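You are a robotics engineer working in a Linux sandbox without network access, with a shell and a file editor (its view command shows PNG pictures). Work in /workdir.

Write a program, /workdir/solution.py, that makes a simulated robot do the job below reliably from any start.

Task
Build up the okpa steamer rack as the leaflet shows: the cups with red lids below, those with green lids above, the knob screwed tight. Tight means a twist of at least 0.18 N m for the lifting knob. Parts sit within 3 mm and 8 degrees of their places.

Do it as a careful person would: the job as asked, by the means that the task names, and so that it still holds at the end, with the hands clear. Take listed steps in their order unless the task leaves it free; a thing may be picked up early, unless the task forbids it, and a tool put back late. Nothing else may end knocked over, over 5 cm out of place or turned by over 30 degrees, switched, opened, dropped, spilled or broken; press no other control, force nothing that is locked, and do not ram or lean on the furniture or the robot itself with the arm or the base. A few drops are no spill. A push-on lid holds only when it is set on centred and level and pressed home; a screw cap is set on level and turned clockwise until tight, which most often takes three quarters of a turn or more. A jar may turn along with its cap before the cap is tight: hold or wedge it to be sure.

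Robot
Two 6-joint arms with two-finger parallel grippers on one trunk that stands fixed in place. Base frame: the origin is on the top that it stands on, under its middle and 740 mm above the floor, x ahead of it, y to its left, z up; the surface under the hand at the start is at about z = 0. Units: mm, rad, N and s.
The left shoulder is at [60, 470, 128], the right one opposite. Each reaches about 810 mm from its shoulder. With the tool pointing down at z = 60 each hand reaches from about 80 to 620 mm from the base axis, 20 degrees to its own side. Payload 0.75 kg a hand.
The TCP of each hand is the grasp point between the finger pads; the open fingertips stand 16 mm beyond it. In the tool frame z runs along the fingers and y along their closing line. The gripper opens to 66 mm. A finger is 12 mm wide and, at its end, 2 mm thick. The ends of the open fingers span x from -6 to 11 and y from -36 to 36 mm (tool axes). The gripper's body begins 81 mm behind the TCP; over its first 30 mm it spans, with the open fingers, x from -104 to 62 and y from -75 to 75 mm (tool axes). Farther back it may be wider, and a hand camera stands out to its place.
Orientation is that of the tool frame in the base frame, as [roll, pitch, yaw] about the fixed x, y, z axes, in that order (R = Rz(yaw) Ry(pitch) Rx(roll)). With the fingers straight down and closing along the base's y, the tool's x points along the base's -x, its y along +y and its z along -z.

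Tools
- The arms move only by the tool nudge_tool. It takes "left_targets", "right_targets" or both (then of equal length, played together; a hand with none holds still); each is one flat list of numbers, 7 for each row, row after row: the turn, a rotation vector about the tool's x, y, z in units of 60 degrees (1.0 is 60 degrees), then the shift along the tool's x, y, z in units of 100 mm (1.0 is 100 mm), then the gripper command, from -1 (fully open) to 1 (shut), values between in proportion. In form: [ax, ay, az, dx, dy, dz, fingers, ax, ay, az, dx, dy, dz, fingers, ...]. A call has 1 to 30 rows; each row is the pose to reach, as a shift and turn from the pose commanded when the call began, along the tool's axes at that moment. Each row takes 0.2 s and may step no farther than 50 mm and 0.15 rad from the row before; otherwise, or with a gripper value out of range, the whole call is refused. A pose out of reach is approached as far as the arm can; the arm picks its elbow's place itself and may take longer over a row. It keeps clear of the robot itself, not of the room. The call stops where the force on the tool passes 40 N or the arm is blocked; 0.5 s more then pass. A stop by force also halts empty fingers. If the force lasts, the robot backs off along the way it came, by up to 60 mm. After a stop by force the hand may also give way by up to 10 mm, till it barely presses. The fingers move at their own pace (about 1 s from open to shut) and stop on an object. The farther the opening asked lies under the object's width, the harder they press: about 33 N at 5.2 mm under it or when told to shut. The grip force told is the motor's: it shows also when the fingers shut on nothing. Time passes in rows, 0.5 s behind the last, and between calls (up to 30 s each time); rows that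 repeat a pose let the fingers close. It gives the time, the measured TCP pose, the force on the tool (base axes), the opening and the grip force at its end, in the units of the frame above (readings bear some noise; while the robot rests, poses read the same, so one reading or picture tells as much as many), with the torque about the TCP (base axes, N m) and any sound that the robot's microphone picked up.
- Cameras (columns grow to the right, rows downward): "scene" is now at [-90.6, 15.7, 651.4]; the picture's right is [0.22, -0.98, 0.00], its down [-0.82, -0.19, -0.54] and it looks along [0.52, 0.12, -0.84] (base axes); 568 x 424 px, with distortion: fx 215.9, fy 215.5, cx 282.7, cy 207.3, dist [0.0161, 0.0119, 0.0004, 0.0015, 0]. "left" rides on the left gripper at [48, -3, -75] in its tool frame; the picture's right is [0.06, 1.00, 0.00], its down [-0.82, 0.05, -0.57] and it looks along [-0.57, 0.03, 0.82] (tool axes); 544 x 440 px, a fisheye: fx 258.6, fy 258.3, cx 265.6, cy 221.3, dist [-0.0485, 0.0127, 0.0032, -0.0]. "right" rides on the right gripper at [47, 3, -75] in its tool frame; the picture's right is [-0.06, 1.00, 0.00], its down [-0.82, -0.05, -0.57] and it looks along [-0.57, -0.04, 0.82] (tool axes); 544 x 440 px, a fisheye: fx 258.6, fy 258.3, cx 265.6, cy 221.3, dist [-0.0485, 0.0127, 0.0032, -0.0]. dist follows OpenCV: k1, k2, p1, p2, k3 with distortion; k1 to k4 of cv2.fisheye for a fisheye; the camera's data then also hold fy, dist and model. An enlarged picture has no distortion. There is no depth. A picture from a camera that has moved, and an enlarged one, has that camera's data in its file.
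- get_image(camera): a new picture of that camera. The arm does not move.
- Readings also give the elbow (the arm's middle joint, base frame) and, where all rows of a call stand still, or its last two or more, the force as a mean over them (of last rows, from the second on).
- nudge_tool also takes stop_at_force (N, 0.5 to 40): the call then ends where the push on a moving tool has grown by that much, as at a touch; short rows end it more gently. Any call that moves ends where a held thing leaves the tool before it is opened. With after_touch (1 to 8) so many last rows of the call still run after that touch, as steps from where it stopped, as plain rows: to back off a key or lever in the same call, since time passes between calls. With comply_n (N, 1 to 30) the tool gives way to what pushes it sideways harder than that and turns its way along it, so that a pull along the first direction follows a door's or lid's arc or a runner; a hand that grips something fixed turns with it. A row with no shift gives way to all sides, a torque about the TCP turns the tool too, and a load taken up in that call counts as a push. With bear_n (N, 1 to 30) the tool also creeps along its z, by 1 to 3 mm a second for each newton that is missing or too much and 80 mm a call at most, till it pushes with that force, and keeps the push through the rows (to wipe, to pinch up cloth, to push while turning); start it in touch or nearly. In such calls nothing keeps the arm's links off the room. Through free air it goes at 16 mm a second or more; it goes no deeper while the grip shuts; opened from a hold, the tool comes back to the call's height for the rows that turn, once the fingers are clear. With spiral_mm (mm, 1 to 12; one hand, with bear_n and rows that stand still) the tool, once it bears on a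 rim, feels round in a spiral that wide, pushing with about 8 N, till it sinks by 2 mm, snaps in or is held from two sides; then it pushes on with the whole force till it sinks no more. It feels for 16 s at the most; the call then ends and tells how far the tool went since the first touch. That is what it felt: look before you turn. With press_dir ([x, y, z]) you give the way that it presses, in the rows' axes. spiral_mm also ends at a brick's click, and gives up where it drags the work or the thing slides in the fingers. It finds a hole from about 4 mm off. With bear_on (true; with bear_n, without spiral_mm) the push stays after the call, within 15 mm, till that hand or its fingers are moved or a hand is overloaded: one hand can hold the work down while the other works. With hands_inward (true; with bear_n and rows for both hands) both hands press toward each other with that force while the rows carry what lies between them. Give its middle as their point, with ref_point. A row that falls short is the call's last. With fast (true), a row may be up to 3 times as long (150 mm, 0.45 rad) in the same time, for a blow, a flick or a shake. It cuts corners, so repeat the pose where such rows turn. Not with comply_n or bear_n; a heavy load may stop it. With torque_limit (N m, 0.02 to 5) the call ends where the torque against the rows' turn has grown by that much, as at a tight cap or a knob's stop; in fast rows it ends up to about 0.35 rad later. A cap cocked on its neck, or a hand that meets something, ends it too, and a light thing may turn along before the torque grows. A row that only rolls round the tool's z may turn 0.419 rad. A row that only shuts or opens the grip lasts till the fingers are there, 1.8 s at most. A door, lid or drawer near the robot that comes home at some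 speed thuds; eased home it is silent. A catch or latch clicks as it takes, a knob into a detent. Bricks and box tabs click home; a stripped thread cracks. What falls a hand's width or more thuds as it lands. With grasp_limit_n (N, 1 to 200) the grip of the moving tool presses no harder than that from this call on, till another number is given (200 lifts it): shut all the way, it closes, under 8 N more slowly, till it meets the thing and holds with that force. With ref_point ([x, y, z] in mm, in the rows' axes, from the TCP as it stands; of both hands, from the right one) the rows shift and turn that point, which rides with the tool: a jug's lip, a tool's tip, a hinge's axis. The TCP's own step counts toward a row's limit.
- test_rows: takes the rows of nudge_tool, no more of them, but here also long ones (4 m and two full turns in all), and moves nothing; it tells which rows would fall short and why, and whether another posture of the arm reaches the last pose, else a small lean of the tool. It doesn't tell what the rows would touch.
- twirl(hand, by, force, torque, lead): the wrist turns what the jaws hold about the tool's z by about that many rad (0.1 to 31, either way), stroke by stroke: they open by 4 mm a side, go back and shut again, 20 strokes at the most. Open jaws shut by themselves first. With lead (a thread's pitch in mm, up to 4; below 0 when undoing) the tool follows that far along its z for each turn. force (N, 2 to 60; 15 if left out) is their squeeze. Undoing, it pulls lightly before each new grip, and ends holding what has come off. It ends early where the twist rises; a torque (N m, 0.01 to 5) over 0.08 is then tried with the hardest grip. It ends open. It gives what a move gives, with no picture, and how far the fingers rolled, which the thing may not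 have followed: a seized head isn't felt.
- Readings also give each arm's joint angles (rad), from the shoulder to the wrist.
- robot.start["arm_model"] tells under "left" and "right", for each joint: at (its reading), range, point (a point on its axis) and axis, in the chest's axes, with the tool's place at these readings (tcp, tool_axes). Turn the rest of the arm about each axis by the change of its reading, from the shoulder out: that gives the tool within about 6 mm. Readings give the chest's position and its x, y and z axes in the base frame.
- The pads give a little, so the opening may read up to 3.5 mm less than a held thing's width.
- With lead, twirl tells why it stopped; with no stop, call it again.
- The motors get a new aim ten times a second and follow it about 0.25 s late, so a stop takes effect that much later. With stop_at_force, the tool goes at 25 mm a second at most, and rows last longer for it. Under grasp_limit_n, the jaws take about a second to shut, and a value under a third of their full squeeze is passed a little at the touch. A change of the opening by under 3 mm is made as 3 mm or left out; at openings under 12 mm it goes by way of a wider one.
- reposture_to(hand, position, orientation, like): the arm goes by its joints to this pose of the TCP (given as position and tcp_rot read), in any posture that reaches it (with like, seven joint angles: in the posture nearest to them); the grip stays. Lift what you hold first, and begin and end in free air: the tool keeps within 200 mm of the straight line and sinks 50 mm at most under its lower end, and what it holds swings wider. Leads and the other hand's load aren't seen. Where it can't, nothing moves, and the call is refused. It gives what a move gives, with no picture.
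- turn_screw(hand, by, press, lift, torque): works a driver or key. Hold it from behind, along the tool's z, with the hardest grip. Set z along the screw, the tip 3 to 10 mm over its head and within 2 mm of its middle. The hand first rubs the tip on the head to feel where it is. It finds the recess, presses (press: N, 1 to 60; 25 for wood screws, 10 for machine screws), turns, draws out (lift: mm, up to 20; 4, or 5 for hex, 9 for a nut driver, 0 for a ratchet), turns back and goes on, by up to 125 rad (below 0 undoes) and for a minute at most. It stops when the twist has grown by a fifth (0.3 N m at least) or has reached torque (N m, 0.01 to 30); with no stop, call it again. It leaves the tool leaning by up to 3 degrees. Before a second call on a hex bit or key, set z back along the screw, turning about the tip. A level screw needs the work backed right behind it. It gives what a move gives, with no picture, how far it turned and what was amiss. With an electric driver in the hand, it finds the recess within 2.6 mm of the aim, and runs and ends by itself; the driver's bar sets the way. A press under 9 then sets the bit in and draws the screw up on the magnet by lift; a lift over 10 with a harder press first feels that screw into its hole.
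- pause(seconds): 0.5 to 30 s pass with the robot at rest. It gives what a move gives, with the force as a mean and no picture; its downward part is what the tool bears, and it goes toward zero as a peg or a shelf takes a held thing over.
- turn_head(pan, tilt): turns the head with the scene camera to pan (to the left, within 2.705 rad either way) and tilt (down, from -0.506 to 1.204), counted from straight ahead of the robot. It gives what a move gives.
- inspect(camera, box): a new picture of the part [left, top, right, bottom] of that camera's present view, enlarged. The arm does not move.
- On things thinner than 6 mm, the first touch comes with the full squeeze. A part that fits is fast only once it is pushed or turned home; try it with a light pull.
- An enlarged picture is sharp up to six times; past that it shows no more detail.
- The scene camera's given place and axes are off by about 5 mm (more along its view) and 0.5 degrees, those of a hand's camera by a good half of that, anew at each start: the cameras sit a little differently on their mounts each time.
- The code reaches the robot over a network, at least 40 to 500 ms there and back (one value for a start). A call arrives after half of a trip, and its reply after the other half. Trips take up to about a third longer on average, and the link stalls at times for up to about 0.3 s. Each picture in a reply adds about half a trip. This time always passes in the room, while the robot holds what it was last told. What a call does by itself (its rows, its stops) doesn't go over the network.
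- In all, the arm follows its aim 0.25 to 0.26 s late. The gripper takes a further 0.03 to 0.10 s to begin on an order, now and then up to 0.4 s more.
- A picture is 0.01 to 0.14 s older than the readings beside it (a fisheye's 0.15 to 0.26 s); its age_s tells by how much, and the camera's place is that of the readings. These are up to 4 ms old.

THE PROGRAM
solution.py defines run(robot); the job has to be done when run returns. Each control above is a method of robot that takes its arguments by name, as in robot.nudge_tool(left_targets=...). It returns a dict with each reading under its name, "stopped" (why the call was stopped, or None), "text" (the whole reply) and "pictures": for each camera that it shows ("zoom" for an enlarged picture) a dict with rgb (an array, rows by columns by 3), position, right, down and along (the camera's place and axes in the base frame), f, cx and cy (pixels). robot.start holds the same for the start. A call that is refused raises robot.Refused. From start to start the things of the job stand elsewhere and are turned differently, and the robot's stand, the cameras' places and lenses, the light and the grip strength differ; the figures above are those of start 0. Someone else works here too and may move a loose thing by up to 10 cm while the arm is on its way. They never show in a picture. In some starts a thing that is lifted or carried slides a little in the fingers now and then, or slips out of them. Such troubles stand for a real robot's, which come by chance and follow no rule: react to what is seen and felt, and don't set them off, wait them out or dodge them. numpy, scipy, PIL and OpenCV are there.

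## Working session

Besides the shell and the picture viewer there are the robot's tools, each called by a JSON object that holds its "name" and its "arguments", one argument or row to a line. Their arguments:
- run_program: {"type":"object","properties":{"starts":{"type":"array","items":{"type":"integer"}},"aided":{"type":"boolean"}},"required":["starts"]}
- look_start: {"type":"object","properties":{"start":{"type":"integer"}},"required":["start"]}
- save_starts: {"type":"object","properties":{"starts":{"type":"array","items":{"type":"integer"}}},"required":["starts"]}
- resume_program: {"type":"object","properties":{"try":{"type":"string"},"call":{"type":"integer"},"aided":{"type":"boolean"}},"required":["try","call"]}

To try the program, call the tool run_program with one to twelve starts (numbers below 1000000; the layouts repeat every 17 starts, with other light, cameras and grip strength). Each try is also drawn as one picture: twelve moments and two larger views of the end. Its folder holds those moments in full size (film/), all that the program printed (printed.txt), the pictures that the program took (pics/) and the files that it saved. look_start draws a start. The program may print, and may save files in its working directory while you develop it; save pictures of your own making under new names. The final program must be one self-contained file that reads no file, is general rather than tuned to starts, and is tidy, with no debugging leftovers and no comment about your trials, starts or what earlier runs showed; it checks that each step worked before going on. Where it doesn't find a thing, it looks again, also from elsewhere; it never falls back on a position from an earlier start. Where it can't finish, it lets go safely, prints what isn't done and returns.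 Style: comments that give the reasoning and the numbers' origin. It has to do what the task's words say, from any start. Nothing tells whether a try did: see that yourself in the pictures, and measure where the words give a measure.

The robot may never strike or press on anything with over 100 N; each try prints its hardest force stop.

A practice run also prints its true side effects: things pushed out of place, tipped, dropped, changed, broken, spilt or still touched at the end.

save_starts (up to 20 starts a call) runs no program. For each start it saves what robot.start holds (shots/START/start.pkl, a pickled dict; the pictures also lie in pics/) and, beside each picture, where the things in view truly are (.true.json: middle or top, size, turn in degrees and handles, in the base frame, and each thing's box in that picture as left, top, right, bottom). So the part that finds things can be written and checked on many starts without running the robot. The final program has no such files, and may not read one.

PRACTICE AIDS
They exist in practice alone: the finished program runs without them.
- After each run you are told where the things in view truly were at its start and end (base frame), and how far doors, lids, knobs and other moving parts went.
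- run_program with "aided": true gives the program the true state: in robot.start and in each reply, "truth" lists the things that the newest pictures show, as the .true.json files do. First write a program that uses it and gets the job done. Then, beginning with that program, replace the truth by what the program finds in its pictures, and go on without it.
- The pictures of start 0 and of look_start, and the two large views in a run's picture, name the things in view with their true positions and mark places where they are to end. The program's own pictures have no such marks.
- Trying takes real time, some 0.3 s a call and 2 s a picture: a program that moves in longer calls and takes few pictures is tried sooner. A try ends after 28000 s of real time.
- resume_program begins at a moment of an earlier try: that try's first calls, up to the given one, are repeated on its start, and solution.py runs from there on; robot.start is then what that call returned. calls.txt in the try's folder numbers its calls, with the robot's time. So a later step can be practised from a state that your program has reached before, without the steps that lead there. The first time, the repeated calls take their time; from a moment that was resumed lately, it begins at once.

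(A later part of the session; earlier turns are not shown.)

```bash
cd /workdir; cat src/e_room.py
```

```text
# -------------------------------------------------------------------- room

PARTS = {'tier': 2, 'stand': 1, 'red cup': 4, 'green cup': 4, 'knob': 1, 'sleeve': 1}      # the easiest to find first
ORDER = ['tier'] + ['red cup'] * 4 + ['sleeve', 'tier'] + ['green cup'] * 4 + ['knob']      # as on the leaflet
FOUND = .85     # the support that a new find needs: other edges in the room reach 0.8 by chance


def wide(things):
    """The parts whose size in a picture tells how far off they are: all but the knob and the sleeve."""
    return [thing for thing in things if thing.shape.radius > 20]


def loose(thing, spread, rise=None):
    """The freedom of a part that lies about, in mm and degrees. The knob's ribbed outline doesn't tell its lean."""
    return alone(thing, spread, (.5 if thing.kind == 'knob' else spread) * DEG, rise, spread * DEG)


def distant(thing):
    """The freedom of a part that is seen from afar: a small one keeps its height."""
    return loose(thing, 4, None if wide([thing]) else .7)


def gripped(thing, tool, spread):
    """The freedom of a part in the fingers: it slides along the pads and swings between them."""
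    swing, tight = .5 if thing.kind == 'knob' else 1.5 * spread, min(spread, 1)
    return Freedom([thing], tool, [spread, tight, spread, tight * DEG, swing * DEG, tight * DEG])


class Room:
    """Where the parts are, by the cameras. rack lists the stand and what is built on it so far."""

    def __init__(self, robot):
        self.robot = robot
        self.arms = [Arm(robot, name) for name in ('left', 'right')]
        self.scene = robot.start['pictures']['scene']
        self.level = np.eye(4)      # from the scene camera's reported frame to the world
        self.levelled = False
        self.things, self.rack = [], []
        self.doubtful = []          # finds that fit too poorly to be counted
        self.gone = []              # places where a hand did not find its part
        self.plan = None            # the latest plan view
        self.setbacks = 0           # since the rack last grew

    def enough(self):
        """The support that shows a part to be where it is expected; one that has gone leaves under 0.5.

        Shade or glare may keep it low however often it is measured, so less is asked after each setback.
        """
        return max(.7 - .04 * self.setbacks, .54)

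    def fixtures(self):
        return FIXTURES + [piece for arm in self.arms for piece in arm.footing()]

    def missing(self):
        return [kind for kind, count in PARTS.items() if sum(t.kind == kind for t in self.things) < count]

    def lacking(self):
        """The parts that are not in the rack, in their order."""
        kinds = list(ORDER)
        for thing in self.rack[1:]:
            kinds.remove(thing.kind)
        return kinds

    def next_kind(self):
        """What goes in next, or None. Once the upper tier is on, there is no way to the lower one's holes."""
        kinds = self.lacking()
        return next((kind for kind in kinds if kind != 'red cup' or 'tier' in kinds), None)

    def loose_parts(self, kind=None):
        held = [arm.load for arm in self.arms]
        return [thing for thing in self.things if thing not in self.rack + held and kind in (None, thing.kind)]

    def top_plate(self):
        return [thing for thing in self.rack if thing.kind in ('stand', 'tier')][-1]

    def carrier(self):
        """What will hold the next part."""
        return self.top_plate() if 'cup' in self.next_kind() else self.rack[0]

    def places(self):
        """The free places in the rack for the next part."""
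        if self.next_kind() == 'knob':
            return [self.rack[0].pose @ pose(THREAD_TOP * Z)]
        if self.next_kind() in ('tier', 'sleeve'):
            height = COLLAR + sum(thing.shape.height for thing in self.rack if thing.kind in ('tier', 'sleeve'))
            return [self.rack[0].pose @ pose(height * Z)]
        holes = [self.top_plate().pose @ pose((x, y, PLATE - CUP_SHOULDER)) for x, y, _ in HOLES]
        return [hole for hole in holes if all(norm((thing.pose - hole)[:3, 3]) > 20 for thing in self.rack)]

    def accept(self, thing):
        """Counts a part to the rack if it was seen in one of the free places. Tells whether it was."""
        for goal in self.places() if thing.kind == self.next_kind() else ():
            off = inv(goal) @ thing.pose
            # A part that isn't home rests at least 5 mm higher, or leans.
            if thing.support > self.enough() and norm(off[:2, 3]) < 4 and abs(off[2, 3]) < 3 and tilt(off) < 6 * DEG:
                thing.pose = goal @ about(Z, heading(off))      # the parts fit closer than the cameras measure
                thing.carrier = self.carrier()
                thing.seat = inv(thing.carrier.pose) @ thing.pose
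                self.rack.append(thing)
                self.rack.sort(key=lambda part: part.kind == 'knob')        # it stays last, if a cup is put back
                self.setbacks, self.doubtful = 0, []
                return True
        return False

    def free_spots(self):
        """Places on the bare table, the roomiest first. The boards' wood is told from its grey by red minus blue."""
        r, g, b = np.moveaxis(cv2.blur(self.plan.rgb, (5, 5)), -1, 0)
        rows, columns = np.mgrid[:r.shape[0], :r.shape[1]]
        ground = np.dstack([TABLE[1, 0] - GRAIN * rows, TABLE[1, 1] - GRAIN * columns, 0 * rows + 20])
        bare = (r - b < .1 * (r + g + b)) & (ground[..., 0] > 30) & (abs(ground[..., 1]) < 400)
        for fixture in self.fixtures():
            bare &= fixture.distance(ground) > 0
        for thing in self.things:
            footprint = norm((thing.skin - thing.middle)[:, :2], axis=1).max()
            bare &= norm((ground - thing.middle)[..., :2], axis=-1) > footprint
        for arm in self.arms:       # the hand needs more room by an arm's foot than a part does
            bare &= norm((ground - arm.foot[:3, 3])[..., :2], axis=-1) > 150
        return peaks(self.plan, depth_in(bare), 45, 50)

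    def zoom(self, points):
        """An enlarged view of these points from the scene camera; 96 pixels give its sharpest enlargement."""
        uv = View(self.scene, self.level @ camera_pose(self.scene)).pixels(points)
        whole = np.array(self.scene['rgb'].shape[1::-1])
        size = np.clip(np.ptp(uv, axis=0) + 12, (96, 72), whole)
        corner = np.clip((uv.min(0) + uv.max(0) - size) / 2, 0, whole - size)
        box = np.r_[corner, corner + size].astype(int).tolist()
        picture = self.robot.inspect(camera='scene', box=box)['pictures']['zoom']
        blockers = [piece for arm in self.arms for piece in arm.blockers()]
        return View(picture, self.level @ camera_pose(picture), blockers)

    def hand_view(self, arm):
        picture = self.robot.get_image(camera=arm.name)['pictures'][arm.name]
        return View(picture, arm.eye(arm.q), arm.blockers())

    def together(self, *added):
        """The rack's freedoms: it slides on the table, its top plate turns, its cups have some play, its knob sinks.

        First it is set level and true again, so that the errors of many fits don't add up.
        """
        stand, top = self.rack[0].pose, self.top_plate()
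        flat = pose((*stand[:2, 3], 0), heading(stand) * Z)
        for thing in (*self.rack, *added):
            thing.pose = flat @ inv(stand) @ thing.pose
        for thing in self.rack[1:]:
            if thing is top:
                thing.seat = pose(thing.seat[:3, 3], heading(inv(flat) @ thing.pose) * Z)
            thing.pose = thing.carrier.pose @ thing.seat
        return [Freedom([*self.rack, *added], flat, [4, 4, .7, .15 * DEG, .15 * DEG, .4 * DEG]),
                Freedom([*self.rack[self.rack.index(top):], *added], flat, [0, 0, 0, 0, 0, 3 * DEG]),
                *(loose(thing, .5) for thing in self.rack if 'cup' in thing.kind),
                *(alone(thing, .5, .2 * DEG, rise=2) for thing in self.rack if thing.kind == 'knob')]

    def vacant(self, thing):
        """Whether a find lies where a part could: clear of the fixtures and the known parts, or in a tier's hole."""
        others = [other for other in self.things if other.kind != 'tier' or other not in self.rack]
        return all(other.distance(thing.middle)[0] > .3 * thing.shape.radius for other in others) \
            and all(fixture.distance(thing.middle)[0] > -15 for fixture in self.fixtures())

    def search(self, plan, views=(), floor=BOARD / 2):
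        """Adds the missing parts that show in a plan view. Each find must hold up in a closer picture, or in views."""
        def best(kind, spots, others=None):
            found = sorted((guess(plan, kind, floor, *spot, others) for spot in spots), key=lambda pair: -pair[0])
            return [thing for score, thing in found if score > .3 and self.vacant(thing)]

        for kind in self.missing():
            rough = best(kind, spots_for(plan, kind, floor))[:PARTS[kind] + 4]
            for thing in best(kind, [(thing.middle, 15, ways_to_lie(kind)) for thing in rough], self.things):
                self.confirm(thing, views)

    def search_rack(self, kind):
        """A missing part may have fallen onto the rack, and a cup may then lie askew in a free hole."""
        for hole in self.places() if 'cup' in kind else ():
            probes = [Thing(SHAPES[kind], at, kind) for at in hole @ perches(SHAPES[kind])]
            for probe in sorted(probes, key=lambda probe: -align(self.plan, probe, 8, self.things))[:3]:
                self.confirm(probe)
        self.search(self.plan, floor=self.top_plate().pose[2, 3] + PLATE)

    def count(self, thing):
        self.things.append(thing)
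        if thing.kind == 'stand':
            self.rack.append(thing)

    def confirm(self, thing, views=()):
        if thing.kind in self.missing() and self.vacant(thing):
            views = [*views, self.zoom(thing.skin)]
            # The edges of the square rod draw a fit astray, unless it starts with the stand turned about right.
            turns = np.arange(0, 90, 10) * DEG if thing.kind == 'stand' else [0]
            tries = [Thing(thing.shape, thing.pose @ about(Z, turn), thing.kind) for turn in turns]
            for probe, span in itertools.product(tries, (12, 4)):
                fit(views, [probe], [distant(probe)], self.things, span)
            thing = max(tries, key=lambda probe: probe.support)
            turn_over(views, thing, self.things)
            if thing.support > FOUND and thing.shown > .4:
                self.count(thing)
            elif thing.support > self.enough() - .1 and thing.shown > .3:
                self.doubtful.append(thing)

    def settle_for(self, kind):
        """For want of a clear find, counts the best doubtful one; the hand will look at it closely before it grips."""
        def promise(thing):
            return thing.support - sum(norm(thing.middle - at) < 20 for at in self.gone) / 10

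        finds = [thing for thing in self.doubtful if thing.kind == kind and self.vacant(thing)]
        if not finds:
            raise Trouble(f'no {kind} is to be seen')
        self.count(max(finds, key=promise))

    def turn_to_fit(self, group, views, period):
        """Turns a group about the axis of its first member to where it fits best."""
        starts = [thing.pose for thing in group]

        def turned(angle):
            for thing, start in zip(group, starts):
                thing.pose = starts[0] @ about(Z, angle) @ inv(starts[0]) @ start
            return sum(view.match(group, {*self.things, *group}) for view in views)

        turned(max(np.arange(0, period, 4 * DEG), key=turned))

    def rack_shows(self):
        """Whether the last fit saw the rack where it is thought to be."""
        shown = sum(thing.shown for thing in self.rack)
        return shown > .15 and sum(thing.support * thing.shown for thing in self.rack) > self.enough() * shown

    def strike_off(self, views):
        """Drops the cups that the last fit did not see, if the rack shows well without them. Tells whether it did."""
        whole = self.rack
        # An empty hole gives a support of about 0.25.
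        strays = [thing for thing in whole if 'cup' in thing.kind and thing.shown > .4 and thing.support < .45]
        if strays:
            self.rack = [thing for thing in whole if thing not in strays]
            fit(views, self.rack, self.together(), [thing for thing in self.things if thing not in strays], 5)
            if not self.rack_shows():
                self.rack = whole
        return self.rack is not whole

    def check_rack(self):
        """A glance at the rack before an arm sets out, as its rod is the one thing that stands high; and at the end."""
        views = [self.zoom(np.vstack([thing.skin for thing in self.rack]))]
        fit(views, self.rack, self.together(), self.things, 5)
        if self.strike_off(views):
            raise Trouble('a cup has left its place')
        if sum(thing.shown for thing in self.rack) > .5 and not self.rack_shows():
            raise Trouble('the rack has been moved')

    def follow_rack(self, plan):
        """Measures the rack. If it was moved, its top plate tells where to, and the rest how it is turned."""
        before = [thing.pose for thing in self.rack]
        for moved_away in (False, True):
            if moved_away:
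                top = self.top_plate()
                probe = Thing(top.shape, top.pose)
                for span in (130, 15):
                    align(plan, probe, span)
                shift = probe.pose @ inv(top.pose)
                for thing in self.rack:
                    thing.pose = shift @ thing.pose
            views = [self.zoom(np.vstack([thing.skin for thing in self.rack]))]
            fit(views, self.rack, self.together(), self.things, 12)
            if moved_away or len(self.rack) == 1:
                self.turn_to_fit(self.rack, views, 2 * np.pi)
            fit(views, self.rack, self.together(), self.things, 5)
            if self.strike_off(views) or self.rack_shows():
                return
        for thing, at in zip(self.rack, before):
            thing.pose = at
        raise Trouble('the rack does not show as it was built')

    def seek_in_place(self):
        """Counts the next part to the rack if it sits there after all: it may have slipped home, or shown poorly."""
        kind = self.next_kind()
        for goal in self.places() if kind else ():
            thing = Thing(SHAPES[kind], goal, kind)
            known = [other for other in self.loose_parts(kind) if norm(other.middle - thing.middle) < 25]
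            if known or kind in self.missing():
                things, others = [*self.rack, thing], [other for other in self.things if other not in known]
                views = [self.zoom(np.vstack([each.skin for each in things]))]
                for span in (12, 5):        # the rod or the hole leaves it no way to be off but upward
                    fit(views, things, [*self.together(thing), alone(thing, .5, DEG, 3, 3 * DEG)], others, span)
                if (known or thing.support > FOUND) and thing.shown > .3 and self.accept(thing):
                    self.things = others + [thing]
                    return

    def survey(self):
        """With the arms parked: checks the known parts and seeks the missing ones."""
        xs, ys = np.linspace(*TABLE[:, 0], 3), np.linspace(*TABLE[:, 1], 5)
        tiles = [self.zoom(np.array(list(itertools.product(xs[i:i + 2], ys[j:j + 2], [0]))))
                 for i in range(2) for j in range(4)]
        self.plan = plan_view(tiles)
        if self.levelled:
            self.seek_in_place()
            self.follow_rack(self.plan)
        for thing in self.loose_parts():
            fit(tiles, [thing], [distant(thing)], self.things)
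            if thing.support < self.enough() and thing.shown > .3:
                self.things.remove(thing)
        self.search(self.plan)
        if len(self.rack) > 1 and self.next_kind() in self.missing():
            self.search_rack(self.next_kind())

    def set_level(self):
        """Levels the world by the parts that stand flat, each on the table or on a board."""
        self.things = wide(self.things)     # the small ones are found anew, at their true height
        flat = [thing for thing in self.things if tilt(thing.pose) < 3 * DEG]
        foot = self.rack[0].pose[:3, 3]

        def change(x):
            return pose((*foot[:2], x[0]), (x[1], x[2], 0)) @ pose(-foot)

        def misfit(x):
            poses = change(x) @ np.array([thing.pose for thing in flat])
            leans = poses[:, :2, 2] * [[thing.shape.radius] for thing in flat] * 3     # wide parts tell it best
            return np.r_[x[0], wrap(poses[:, 2, 3], BOARD), leans.ravel()]

        self.level = change(least_squares(misfit, np.zeros(3), loss='soft_l1', x_scale=(1, .003, .003)).x)
        for thing in self.things:
            thing.pose = self.level @ thing.pose
        for arm in self.arms:
            arm.sightings = []      # any so far were taken in the old frame
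        self.levelled = True
        self.survey()

    def look(self, arm, part=None, doubt=.5, rack=False):
        """Measures a part, the rack or both, in a picture each of the arm's own camera and the scene's.

        The part is expected within doubt (mm and degrees) of where it was.
        Returns the change that takes a pose in the world to the arm's own reckoning of it.
        """
        hand, tool = self.hand_view(arm), arm.tool()
        parts = [part] if part else []
        held = [thing for thing in parts if thing is arm.load]
        if held:
            part.pose = tool @ inv(arm.true_grip)
        things = self.rack * rack + parts
        views = [hand, self.zoom(np.vstack([thing.skin for thing in things]))]
        if held and part.kind == 'knob':    # to the scene camera it is black on the black fingers, which misleads a fit
            views[1].blockers.append(column(*part.middle - 25 * Z, 50, 25))
        freedoms = [Freedom([hand, *held], pose(tool[:3, 3]), [2] * 3 + [.4 * DEG] * 3)]
        freedoms += self.together(*[thing for thing in parts if thing not in held]) if rack else []

        def own(spread):
            return [gripped(thing, tool, spread) if held else loose(thing, spread) for thing in parts]

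        fit(views, things, freedoms + own(doubt), self.things, 16)
        if part:
            axis = part.pose[:3, 2]
            if refit(views, part, own, self.things, [] if held or rack else on_floors(hand, part, self.things)):
                fit(views, things, freedoms + own(1), self.things, 5)
            turn_over(views, part, self.things)
            if held:
                arm.grip = inv(part.pose) @ tool
                arm.true_grip = inv(part.pose) @ hand.pose @ inv(arm.eye(arm.q)) @ tool
            if axis @ part.pose[:3, 2] < .5:
                raise Trouble(f'the {part.kind} is another way up than it seemed')
        return arm.eye(arm.q) @ inv(hand.pose)
```

```bash
cd /workdir; cat src/f_plan.py src/g_job.py
```

```text
# ---------------------------------------------------------------- planning

# How a part is held: its seats, the width read there, the opening to come and go with, and the squeeze.
# A seat is a height on the part's axis, how far the TCP stays behind that, and the tool's leans against the axis
# in degrees; the best come first. The tier needs a lean, so that the rod passes the gripper's body.
# A lying part needs a steep one, so that it can be stood up; an upturned one is first laid on its side.
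# The leans in SPARE only serve to get a fallen part out of a tight spot.
# Thin cups give in a grip, so they get about half of the full squeeze.
Hold = namedtuple('Hold', 'seats width opening force')
STEEP = (55, 65, 75, 90)
LEANS = (0, 15, -15, 30, -30, 45, -45, *STEEP)
SPARE = (180, 155, -155, 110, -105, -90, -75, -60)
CUP_HOLD = Hold([(49, 0, LEANS), (52, 0, LEANS), (47, 6, STEEP), (32, 10, (135, -123)), (36, 8, SPARE)], 55.5, OPEN, 18)
HOLDS = {'tier': Hold([(22, 0, (40, 45, 35, 50, 55))], 23.1, 46, 200),
         'red cup': CUP_HOLD,
         'green cup': CUP_HOLD,
         'sleeve': Hold([(30, 0, LEANS), (22, 10, LEANS)], 25.3, 46, 200),
         'knob': Hold([(22, 0, LEANS), (18, 8, (*LEANS, 50)), (10, 8, (140, -130)), (12, 8, SPARE)], 34, 58, 200)}
Move = namedtuple('Move', 'cost arm thing start grip goals')
SPINS = np.arange(24) * 15 * DEG
EASY = 11               # a move that costs less has a good 5 mm of room, and no joint near its end
REACH = 590.0           # from shoulder to wrist, where 600 is the arm stretched out


def stretch(arm, q):
    return 2 * FOREARM * np.cos((q[..., 2] + arm.errors[2] - ELBOW_SET) / 2)


def clearance(pieces, obstacles, floor):
    """For pieces at many poses, the least distance to the floor and the obstacles, up to 30 mm.

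    Only fingers and parts are placed to the millimetre; all else counts as 5 mm thicker.
    """
    least = np.full(len(pieces[0].pose), 30.0)
    for piece in pieces:
        skin = piece.shape.skin
        slack = 0 if piece.kind or piece.shape in FINGER else 5
        middle = place(piece.pose, skin.mean(0, keepdims=True))[:, 0]
        bound = norm(skin - skin.mean(0), axis=1).max() + slack
        least = np.minimum(least, (piece.pose[:, 2, :3] @ skin.T).min(1) + piece.pose[:, 2, 3] - floor - slack)
        for obstacle in obstacles:
            near = (obstacle.distance(middle) - bound < least) & (least > 0)
            if near.any():
                points = place(inv(obstacle.pose) @ piece.pose[near], skin)
                least[near] = np.minimum(least[near], obstacle.shape.distance(points).min(1) - slack)
    return least


def grips_for(kind):
    """The tool's poses in a part's frame, by hold and by spin about the part's axis; and what each hold costs."""
    grips, costs = [], []
    for rank, (height, back, leans) in enumerate(HOLDS[kind].seats):
        grips += [pose(height * Z) @ about(Y, -lean * DEG) @ DOWN @ pose(-back * Z) for lean in leans]
        costs += [2 * rank + .3 * i + 2 * (lean > 60) for i, lean in enumerate(leans)]
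    if kind == 'knob':      # lying, it can also be taken by its ends, which lets the fingers lean across its axis
        grips += [pose(SHAPES[kind].height / 2 * Z, side * np.pi / 2 * X) @ pose(-6 * Z) for side in (1, -1)]
        costs += [6, 6]
    return about(Z, SPINS) @ np.array(grips)[:, None], np.array(costs)


def width_in(thing, grip):
    """The opening to expect on a part in this grip; the pads give by about 1 mm."""
    return thing.shape.height - 1 if abs(grip[2, 1]) > .7 else HOLDS[thing.kind].width


def off_rod(room, at):
    return norm((at - room.rack[0].pose)[:2, 3])


def on_rod(room, at):
    return off_rod(room, at) < 20


def rise_for(room, at):
    """How far a part goes straight up from that pose, or down to it: clear of the stud if it is on the rod."""
    return room.rack[0].pose[2, 3] + STUD_TOP + 22 - at[2, 3] if on_rod(room, at) else LIFT


def hand_costs(room, arm, thing, at, grips, least=3, extra=()):
    """What each grip costs with the part at that pose, the straight way up from it included; and its readings."""
    tools = at @ grips
    lowest = 6 * (20 < off_rod(room, at) < 65)      # by a cup's hole, the fingertips may come down on the plate
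    q = arm.joints(np.array([backed(tools, height) for height in np.linspace(lowest, rise_for(room, at), 5)]))
    spare = np.minimum(q - JOINT_RANGE[0], JOINT_RANGE[1] - q).min((0, -1))
    far = stretch(arm, q).max(0)
    bend = q[..., 4].min(0)     # a straight wrist whirls round at the smallest correction
    slant = abs(tools[..., 2, 1])       # the fingers must close about level, to pass down either side of the part
    fine = (spare > .2) & (far < REACH) & (bend > .25) & (slant < .55) & (tools[..., 2, 2] < -.3)
    fingers, body = np.full((2, *fine.shape), -np.inf)
    if fine.any():
        floor = min(place(at, thing.shape.skin)[:, 2].min(), BOARD)
        pieces = arm.pieces(q[:, fine].reshape(-1, 6), HOLDS[thing.kind].opening)
        others = [other for other in (*room.things, *room.fixtures(), *extra) if other is not thing]
        fingers[fine], body[fine] = (clearance(some, others, floor).reshape(5, -1).min(0)
                                     for some in (pieces[:4], pieces[4:]))
    cost = (30 * np.exp(-fingers / 2.3) + 12 * np.exp(-body / 6) + 4 * ramp(slant, .1, .55)
            + 3 * ramp(far, 535, REACH) + 2 * ramp(-bend, -.7, -.25) + ramp(-spare, -.6, -.2))
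    return np.where(np.minimum(fingers, body) > least, cost, np.inf), np.nan_to_num(q[0])


def may_spin(room, thing, goal, angles):
    """By which angles a part may end up spun against its goal: any, but for a tier's square hole on the rod."""
    return (abs(wrap(angles, np.pi / 2)) < .01) | (thing.kind != 'tier' or not on_rod(room, goal))


def framings(thing, at):
    """Poses that are the same to a part as at. A round one is spun till its y is level, as the fingers must close."""
    if thing.kind == 'tier':
        return [at]
    ends = [at, at @ pose(SLEEVE * Z, np.pi * X)] if thing.kind == 'sleeve' else [at]       # either end may be its top
    return [m @ about(Z, np.arctan2(-m[2, 1], -m[2, 0])) for m in ends if len(ends) == 1 or m[2, 2] > -.5]


def plan_moves(room, thing, start, goals, whim=0):
    """The ways to take a part from start to each of the goals, the best first. whim shuffles the choice of grips."""
    grips, hold_costs = grips_for(thing.kind)
    moves = []
    for arm, start in itertools.product(room.arms, framings(thing, start)):
        take, q_take = hand_costs(room, arm, thing, start, grips)
        take += hold_costs[:, None] + whim * np.random.default_rng(whim).random(take.shape)
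        holds = np.flatnonzero(np.isfinite(take).any(1))
        allowed = functools.cache(lambda hold, spin: arm.may_reach(start @ grips[hold, spin]))
        for goal in goals if len(holds) else ():
            put, q_put = hand_costs(room, arm, thing, goal, grips[holds])
            swing = abs(q_put[:, :, None] - q_take[holds, None]).sum(-1)
            cost = put[:, :, None] + take[holds, None] + .3 * swing
            cost = np.where(may_spin(room, thing, goal, SPINS[:, None] - SPINS), cost, np.inf).min(1)
            for i, spin in sorted(np.argwhere(np.isfinite(cost)), key=lambda index: cost[tuple(index)]):
                if allowed(holds[i], spin):
                    moves.append(Move(cost[i, spin], arm, thing, start, grips[holds[i], spin], [goal]))
                    break
    return sorted(moves, key=lambda move: move.cost)


def rests(room, thing, any_way=False):
    """Poses for setting a part down on the bare table: upright, or also upturned and lying in all directions."""
    lying = [(ways_to_lie(thing.kind)[-1][0], direction) for direction in SPINS[::3]]
    ways = [(0, 0), (np.pi, 0), *lying] if any_way else [(0, 0)]
    spots = room.free_spots()[:14] if thing.kind != 'tier' else []
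    return [pose((*spot, 0)) @ resting(thing.shape, *way) for spot in spots for way in ways]


def costs_at(room, thing, at):
    """For each arm and hold, what it costs to take a part from that pose or to put it there: half of a move."""
    grips, hold_costs = grips_for(thing.kind)
    costs = [[hand_costs(room, arm, thing, m, grips)[0].min(1) + hold_costs / 2 for arm in room.arms]
             for m in framings(thing, at)]
    return np.min(costs, axis=0).ravel()


def plan_aside(room, thing, onward, limit, whim):
    """A move of a part to the bare table, from where one or two more take it to one of the poses onward; or None.

    No move may cost more than limit. An upright part stays upright unless there is no other way.
    """
    here = costs_at(room, thing, thing.pose)
    there = np.min([costs_at(room, thing, at) for at in onward] or [np.inf], axis=0)
    if max(here.min(), there.min()) >= limit:
        return None
    for any_way in (False, True) if limit == np.inf or tilt(thing.pose) > .5 else (False,):
        stops = rests(room, thing, any_way)
        costs = np.array([*(costs_at(room, thing, at) for at in stops), here, there])
        steps = (costs[:, None] + costs).min(2)         # from each pose to each, by the best hold that suits both
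        steps[steps >= limit] = np.inf
        total = steps[-2] + np.minimum(steps[-1], (steps + steps[-1]).min(1) + EASY)
        for i in sorted(np.flatnonzero(np.isfinite(total[:-2])), key=total.take):
            for move in plan_moves(room, thing, thing.pose, [stops[i]], whim):
                return move
    return None


def hemmed_in(room):
    """The parts beside the rack that would be much harder to take once the next tier and its cups are on."""
    tier = room.places()[0]
    ghost = column(*tier[:2, 3], 0, tier[2, 3] + 25, SHAPES['tier'].radius)
    for thing in room.loose_parts():
        if thing.kind != 'tier' and ghost.distance(thing.middle)[0] < 110:
            grips, hold_costs = grips_for(thing.kind)
            now, later = (min((hand_costs(room, arm, thing, start, grips, extra=extra)[0] + hold_costs[:, None]).min()
                              for arm in room.arms for start in framings(thing, thing.pose)) for extra in ([], [ghost]))
            if later > now + 5:
                yield thing


def plan_next(room, whim):
    """The next move: a part straight to its place, or to where it is easier to take, or a part out of the way."""
    places, parts = room.places(), room.loose_parts(room.next_kind())
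    direct = [move._replace(goals=places)
              for thing in parts for move in plan_moves(room, thing, thing.pose, places, whim)]
    neighbours = [other for other in room.loose_parts()
                  if any(other is not thing and other.distance(thing.skin).min() < 30 for thing in parts)]

    def aside(things, limit):
        return (plan_aside(room, thing, rests(room, thing)[:3], limit, whim) for thing in things)

    def choices():
        if room.next_kind() == 'tier':
            yield from aside(hemmed_in(room), np.inf)
        for limit in (EASY + whim, np.inf):
            yield min((move for move in direct if move.cost < limit), key=lambda move: move.cost, default=None)
            yield from (plan_aside(room, thing, places, limit, whim) for thing in parts)
            yield from aside(neighbours, limit)
        yield from aside(parts, np.inf)

    for move in choices():
        if move:
            return move
    raise Trouble(f'no grip takes the {room.next_kind()} anywhere')


def plan_put(room, arm, goals):
    """The best end pose for the part that the arm holds, as it sits in the fingers now; or None."""
    options = []
    for goal in goals:
        cost, q = hand_costs(room, arm, arm.load, goal, about(Z, SPINS) @ arm.true_grip, least=.1)
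        cost = np.where(may_spin(room, arm.load, goal, SPINS), cost + .3 * abs(q - arm.q).sum(1), np.inf)
        options.append((cost.min(), goal @ about(Z, SPINS[cost.argmin()])))
    cost, goal = min(options, key=lambda option: option[0], default=(np.inf, None))
    return goal if np.isfinite(cost) else None


def way_to(room, arm, q):
    """The room to spare on the best way from here to q, and its readings.

    Where need be, it bulges up and in to clear the parts, or outward to keep the elbow off the wall.
    """
    obstacles = [thing for thing in room.things if thing is not arm.load] + room.fixtures()
    ways = []
    for lift, tuck in [(0, 0)] + list(itertools.product((4, 8, 13, 20, 30, -6, -12), (0, .8, 1.6))):
        bulge = lift * DEG * np.array([0, -1, tuck, 0, 0, 0])
        path = np.vstack([arm.q, arm.arc(q, bulge, stride=12)])
        pieces = arm.pieces(path, max(arm.width, arm.opening))
        if arm.load:
            pieces.append(Thing(arm.load.shape, arm.tool(path) @ inv(arm.grip), arm.load.kind))
        # The floor is at the cups' height: one may have been moved under the way unseen.
        free = clearance(pieces, obstacles, BOARD + 51)
        # The way needs 20 mm, except near an end that has less itself.
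        steps = np.arange(len(path))
        spare = (free - np.minimum(np.minimum(free[0] + 2 * steps, max(free[-1], 3) + 2 * steps[::-1]) - 3, 20)).min()
        ways.append((spare, bulge))
        if spare >= 0:
            break
    spare, bulge = max(ways, key=lambda way: way[0])
    return spare, arm.arc(q, bulge)


# --------------------------------------------------------------------- job

# Postures for Arm.posture. Parked, a hand hides none of the table from the scene camera.
# The lookouts pass over all the parts, and move every joint well, so that its zero can be told from the others'.
PARK = (0, 270, 260, 0, 0)
LOOKOUTS = [(10, 300, 230, 0, 0), (5, 380, 190, 10, 80), (30, 330, 220, -10, -90), (55, 420, 240, 15, -100),
            (60, 450, 230, 35, 0), (62, 440, 235, 0, 110), (80, 280, 210, -5, 50), (20, 350, 190, 30, 0),
            (45, 480, 240, 20, 0)]
PITCH = 1.0     # of the stud's thread
STROKE = 4.6    # leaves the wrist, which turns 6.1 in all, room for the last twist
SNUG = .12      # the twist that shows the knob to be down; it runs down its thread with less than 0.1
TWIST = .35     # well over the 0.18 asked, as friction blurs the reading; and under the 0.5 that the rack stands unheld


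def parked(arm, q):
    return abs(q - arm.posture(*PARK)).max() < .1


class Job:
    def __init__(self, robot):
        self.robot, self.room = robot, Room(robot)
        self.tight = False

    def travel(self, arm, q):
        """Takes an arm through the air to q, with the other one parked. A tight way goes by its own parking place."""
        if not parked(arm, q):
            for other in self.room.arms:
                if other is not arm:
                    self.park(other)
            if len(arm.sightings) >= 5 and self.room.levelled:
                self.room.check_rack()
        arm.rise()
        spare, way = way_to(self.room, arm, q)
        if spare < 0 and not parked(arm, q):
            self.park(arm)
            spare, way = way_to(self.room, arm, q)
        if spare < -10:
            raise Trouble(f'there is no free way for the {arm.name} arm')
        arm.hover = None
        arm.follow(way, rest=3)
        if abs(arm.q - q).max() > 1.2 * DEG:    # more than friction explains: the commanded pose is not as reckoned
            arm.resume()
            arm.follow([q])
        arm.hover = arm.tool(q)

    def park(self, arm):
        if not parked(arm, arm.q):
            self.travel(arm, arm.posture(*PARK))

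    def tour(self, arm, wanted):
        """Looks round with a hand's camera, till the arm is calibrated and no wanted part is missing."""
        room = self.room
        for lookout in LOOKOUTS:
            calibrated = len(arm.sightings) >= 7
            if calibrated and not set(wanted) & set(room.missing()):
                break
            if way_to(room, arm, arm.posture(*lookout))[0] < 0:
                continue
            self.travel(arm, arm.posture(*lookout))
            view = room.hand_view(arm)
            if not calibrated:
                covariance = locate(view, wide(room.things))
                if covariance is None:
                    continue
                arm.learn(view.pose, covariance)
            room.search(plan_view([view]), [view])
        if not parked(arm, arm.q):
            self.park(arm)
            room.survey()       # the tour took a while

    def look_over(self):
        """Finds out how things stand: at the start, and after anything went wrong."""
        room = self.room
        for arm in sorted(room.arms, key=lambda arm: -abs(arm.q - arm.posture(*PARK)).max()):
            arm.note(self.robot.pause(seconds=1))       # fingers that lost their part have shut by now
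            if arm.load and arm.width < width_in(arm.load, arm.grip) - 6:
                room.things.remove(arm.load)
                arm.load = None
            if not arm.load and arm.opening == 0:
                arm.jaws(min(arm.width + 20, OPEN))
            self.park(arm)
            arm.command = None      # nothing is taken on trust, not even this
        room.doubtful = []
        room.survey()
        for arm in room.arms:
            if not room.rack:
                self.tour(arm, ['stand'])
        if not room.rack:
            room.settle_for('stand')
        if not room.levelled:
            room.set_level()
        for arm in room.arms:
            if not any(arm.load for arm in room.arms):
                self.tour(arm, [room.next_kind()] if len(room.rack) > 1 else PARTS)
            if len(arm.sightings) < 5:
                raise Trouble(f'the {arm.name} hand has not seen enough to be calibrated')

    def take(self, move):
        room, arm, thing, hold = self.room, move.arm, move.thing, HOLDS[move.thing.kind]
        thing.pose = thing.origin = move.start
        arm.opening = hold.opening
        self.travel(arm, arm.joints(backed(thing.pose @ move.grip, rise_for(room, thing.pose))))
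        for height, doubt in ((32, 3), (0, .7)):
            drift = room.look(arm, thing, doubt)
            if thing.support < room.enough():
                room.things.remove(thing)
                room.gone.append(thing.middle)
                arm.rise()
                view = room.hand_view(arm)      # it may have gone where the rack hides it from the scene camera
                room.search(plan_view([view]), [view])
                raise Trouble(f'the {thing.kind} is no longer where it was')
            goal = backed(drift @ thing.pose @ move.grip, height)
            arm.follow(arm.line(goal, 12))
        arm.trim(goal, 1.5)
        arm.jaws(0, hold.force)
        if abs(arm.width - width_in(thing, move.grip)) > 4:
            raise Trouble(f'the fingers closed to {arm.width:.0f} mm on the {thing.kind}')
        arm.load, arm.grip, arm.true_grip, arm.source = thing, move.grip, move.grip, arm.tool()
        arm.rise()
        room.look(arm, thing, 2)

    def sight(self, arm):
        """Measures the load against the rack; returns the pose of what is to hold it."""
        room = self.room
        room.look(arm, arm.load, rack=True)
        if not room.rack_shows() or arm.load.support < room.enough() - .15:     # the fingers shade it
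            raise Trouble(f'the rack or the {arm.load.kind} over it is not where it was')
        return room.carrier().pose

    def thread(self, arm, seat, narrows, through):
        """Gets the load over the stud, by dips. It must be truest at the height narrows, and get below through."""
        def height():
            return (inv(self.room.rack[0].pose) @ arm.load.pose)[2, 3]

        entry = lifted(seat, narrows - seat[2, 3])
        entered = arm.joints(self.sight(arm) @ entry @ arm.grip)
        arm.follow(arm.arc(arm.dipped(entered, narrows - STUD_TOP - 21), stride=5))     # 21 mm over the stud
        arm.dip(7)      # this takes up the shoulder's play, which shakes the other joints loose
        for _ in range(3):
            if arm.trim(self.sight(arm) @ entry @ arm.grip, .8):
                break
        # Where it catches, it is slid about under the dip's light push: 8 mm press with some 12 N.
        for x, y, turn in ((0, 0, 0), (0, 0, 0), (1.5, 0, 3), (-1.5, 0, -3), (0, 1.5, 3), (0, -1.5, -3)):
            aim = pose((x, y, 0), (0, 0, turn * DEG)) @ entry @ arm.grip
            while height() > through:
                arm.trim(self.room.rack[0].pose @ aim, .8)
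                if arm.dip(8) < 2.5:
                    break
            if height() <= through:
                return
            self.sight(arm)
        raise Trouble(f'the {arm.load.kind} does not go onto the rod')

    def lower(self, arm, goal):
        """Lowers the load till it rests."""
        for _ in range(3):
            arm.follow(arm.line(lifted(goal, -2) @ arm.grip, 6))
            if (arm.load.pose - goal)[2, 3] < 1.5:
                break

    def square_up(self, arm):
        """A tier has 3 degrees of play either way, which is 3 mm at its cups. The cup in the fingers turns it true."""
        for _ in range(3):
            tier = self.sight(arm)
            askew = wrap(heading(inv(self.room.rack[0].pose) @ tier), np.pi / 2)
            if abs(askew) < .7 * DEG:
                break
            arm.trim(pose(askew * np.cross((arm.load.pose - tier)[:3, 3], Z)) @ arm.tool(), .5)

    def let_go(self, arm, goal):
        thing, arm.load = arm.load, None
        thing.pose = goal
        arm.jaws(HOLDS[thing.kind].opening)
        arm.rise()

    def put_in(self, arm, goal):
        """Puts the load into its place in the rack."""
        room, thing, carrier = self.room, arm.load, self.room.carrier()
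        seat = inv(carrier.pose) @ goal
        self.travel(arm, arm.joints(lifted(goal, rise_for(room, goal)) @ arm.grip))
        if thing.kind == 'knob':
            self.thread(arm, seat, STUD_TOP, THREAD_TOP + 4)
        elif on_rod(room, goal):
            self.thread(arm, seat, ROD_TOP, SQUARE_TOP - 3)
        else:
            arm.follow(arm.line(self.sight(arm) @ lifted(seat, CUP_SHOULDER + 12) @ arm.grip, 12))
            arm.trim(self.sight(arm) @ lifted(seat, CUP_SHOULDER + 12) @ arm.grip, 2)
        if carrier.kind == 'tier':
            # A cup is not pressed down, or the opening fingers would land on the tier and drag it round.
            self.lower(arm, carrier.pose @ lifted(seat, 3))
            self.square_up(arm)
        else:
            self.lower(arm, carrier.pose @ seat)
        self.let_go(arm, carrier.pose @ seat)
        room.look(arm, thing, 1, rack=True)
        if not room.accept(thing):
            raise Trouble(f'the {thing.kind} does not sit in its place')

    def put_down(self, arm, goals=()):
        """Sets the load down outside the rack: at one of the goals, or else wherever it can."""
        room, thing = self.room, arm.load
        goal = plan_put(room, arm, goals)
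        if goal is None:
            goal = plan_put(room, arm, [thing.origin, *rests(room, thing, any_way=True)])
        if goal is None:    # however the part sits in them, the fingers have room where they took it
            goal = arm.source @ inv(arm.true_grip)
            floor, lowest = (place(at, thing.shape.skin)[:, 2].min() for at in (thing.origin, goal))
            goal = lifted(goal, max(floor - lowest, 0))
        self.travel(arm, arm.joints(backed(goal @ arm.grip, rise_for(room, goal))))
        room.look(arm, thing)
        self.lower(arm, goal)
        self.let_go(arm, goal)
        room.look(arm, thing, 2)
        if thing.support < room.enough():
            raise Trouble(f'the {thing.kind} did not stay where it was set down')

    def add_part(self):
        """Moves one part: into the rack if it can."""
        room = self.room
        arm, goals = next((arm for arm in room.arms if arm.load), None), ()
        if arm is None:
            if not room.loose_parts(room.next_kind()):
                room.settle_for(room.next_kind())
            move = plan_next(room, room.setbacks)
            self.take(move)
            arm, goals = move.arm, move.goals
        elif room.setbacks % 2 == 0:        # a second failure with this grip: the part is better taken anew
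            return self.put_down(arm)
        goal = plan_put(room, arm, room.places()) if arm.load.kind == room.next_kind() else None
        if goal is None:
            self.put_down(arm, goals)
        else:
            self.put_in(arm, goal)

    def straddle(self, arm):
        """Sets the open fingers round the knob, along its axis. They lean only as far as the reach demands."""
        room = self.room

        def tool(height, lean):
            at = place(room.rack[-1].pose, (ROD_TOP + 24 + height - room.rack[-1].seat[2, 3]) * Z)[0]
            x, y, _ = at - arm.foot[:3, 3]
            return pose(at, np.arctan2(y, x) * Z) @ about(Y, -lean * DEG) @ DOWN

        leans = [lean for lean in range(0, 12, 2) if stretch(arm, arm.joints(tool(0, lean))) < REACH]
        if not leans:
            raise Trouble('the knob is too far off to be turned')
        arm.opening = HOLDS['knob'].opening
        self.travel(arm, arm.joints(tool(45, leans[0] + 10)))
        for height in (18, 0):
            drift = room.look(arm, rack=True)
            if not room.rack_shows():
                raise Trouble('the rack is not where it was')
            goal = drift @ tool(height, leans[0] + height / 4.5)
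            arm.follow(arm.line(goal, 6))
        arm.trim(goal, 1)

    def stroke(self, arm, angle):
        """Grips the knob anew and turns it, clockwise if angle is positive. Tells whether it met resistance."""
        knob = self.room.rack[-1]
        arm.jaws(48)
        arm.roll(-angle / 2 - arm.q[5])
        arm.jaws(0, 15 if angle > 0 else 200)
        before = arm.q[5]
        resists = arm.roll(angle, .2, torque_limit=SNUG if angle > 0 else 2 * TWIST)
        knob.seat[2, 3] = np.clip(knob.seat[2, 3] - PITCH * (arm.q[5] - before) / (2 * np.pi), ROD_TOP, THREAD_TOP)
        return resists

    def knob_is_down(self, arm):
        room, knob = self.room, self.room.rack[-1]
        room.look(arm, rack=True)
        knob.seat[2, 3] = (inv(room.rack[0].pose) @ knob.pose)[2, 3]
        return room.rack_shows() and knob.seat[2, 3] < ROD_TOP + 1.5

    def tighten(self):
        """Runs the knob down its six turns, sees that it bears on the hub, and only then twists it hard."""
        room = self.room
        arm = min(room.arms, key=lambda arm: norm((room.rack[0].pose - arm.foot)[:2, 3]))
        self.straddle(arm)
        if not any(self.stroke(arm, STROKE) and self.knob_is_down(arm) for _ in range(12)):
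            for _ in range(int((THREAD_TOP - room.rack[-1].seat[2, 3]) / PITCH * 2 * np.pi / STROKE) + 1):
                self.stroke(arm, -STROKE)       # it may have started askew; undone, it settles on the stud anew
            raise Trouble('the knob does not run down')
        arm.jaws(0)
        twisted = arm.roll(.7, .03, torque_limit=TWIST - .03 * min(room.setbacks, 4))
        arm.jaws(48)
        arm.roll(-arm.q[5])
        if not twisted:
            raise Trouble('the knob, the rack or the grip gave way before the twist was reached')
        self.tight = True

    def work(self):
        unsure = True
        for _ in range(60):     # 13 steps, and a good allowance for detours and second tries
            try:
                if unsure:
                    self.look_over()
                    unsure = False
                if self.room.next_kind():
                    self.add_part()
                elif not self.tight:
                    self.tighten()
                else:
                    for arm in self.room.arms:
                        self.park(arm)
                    return self.room.check_rack()
            except (Trouble, self.robot.Refused) as trouble:
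                print(f'Looking again: {trouble}.')
                unsure = True
                self.room.setbacks += 1
                if self.room.setbacks > 8:
                    return

    def leave(self):
        """Lets go safely and takes the hands clear."""
        for arm in self.room.arms:
            try:
                if arm.load:
                    self.put_down(arm)
                self.park(arm)
            except (Trouble, self.robot.Refused) as trouble:
                print(f'The {arm.name} hand could not be cleared: {trouble}.')


def run(robot):
    job = Job(robot)
    job.work()
    job.leave()
    left = job.room.lacking() + ['tightening the knob'] * (not job.tight)
    print('Not done: ' + ', '.join(left) + '.' if left else 'The rack is built and its knob is tight.')
```

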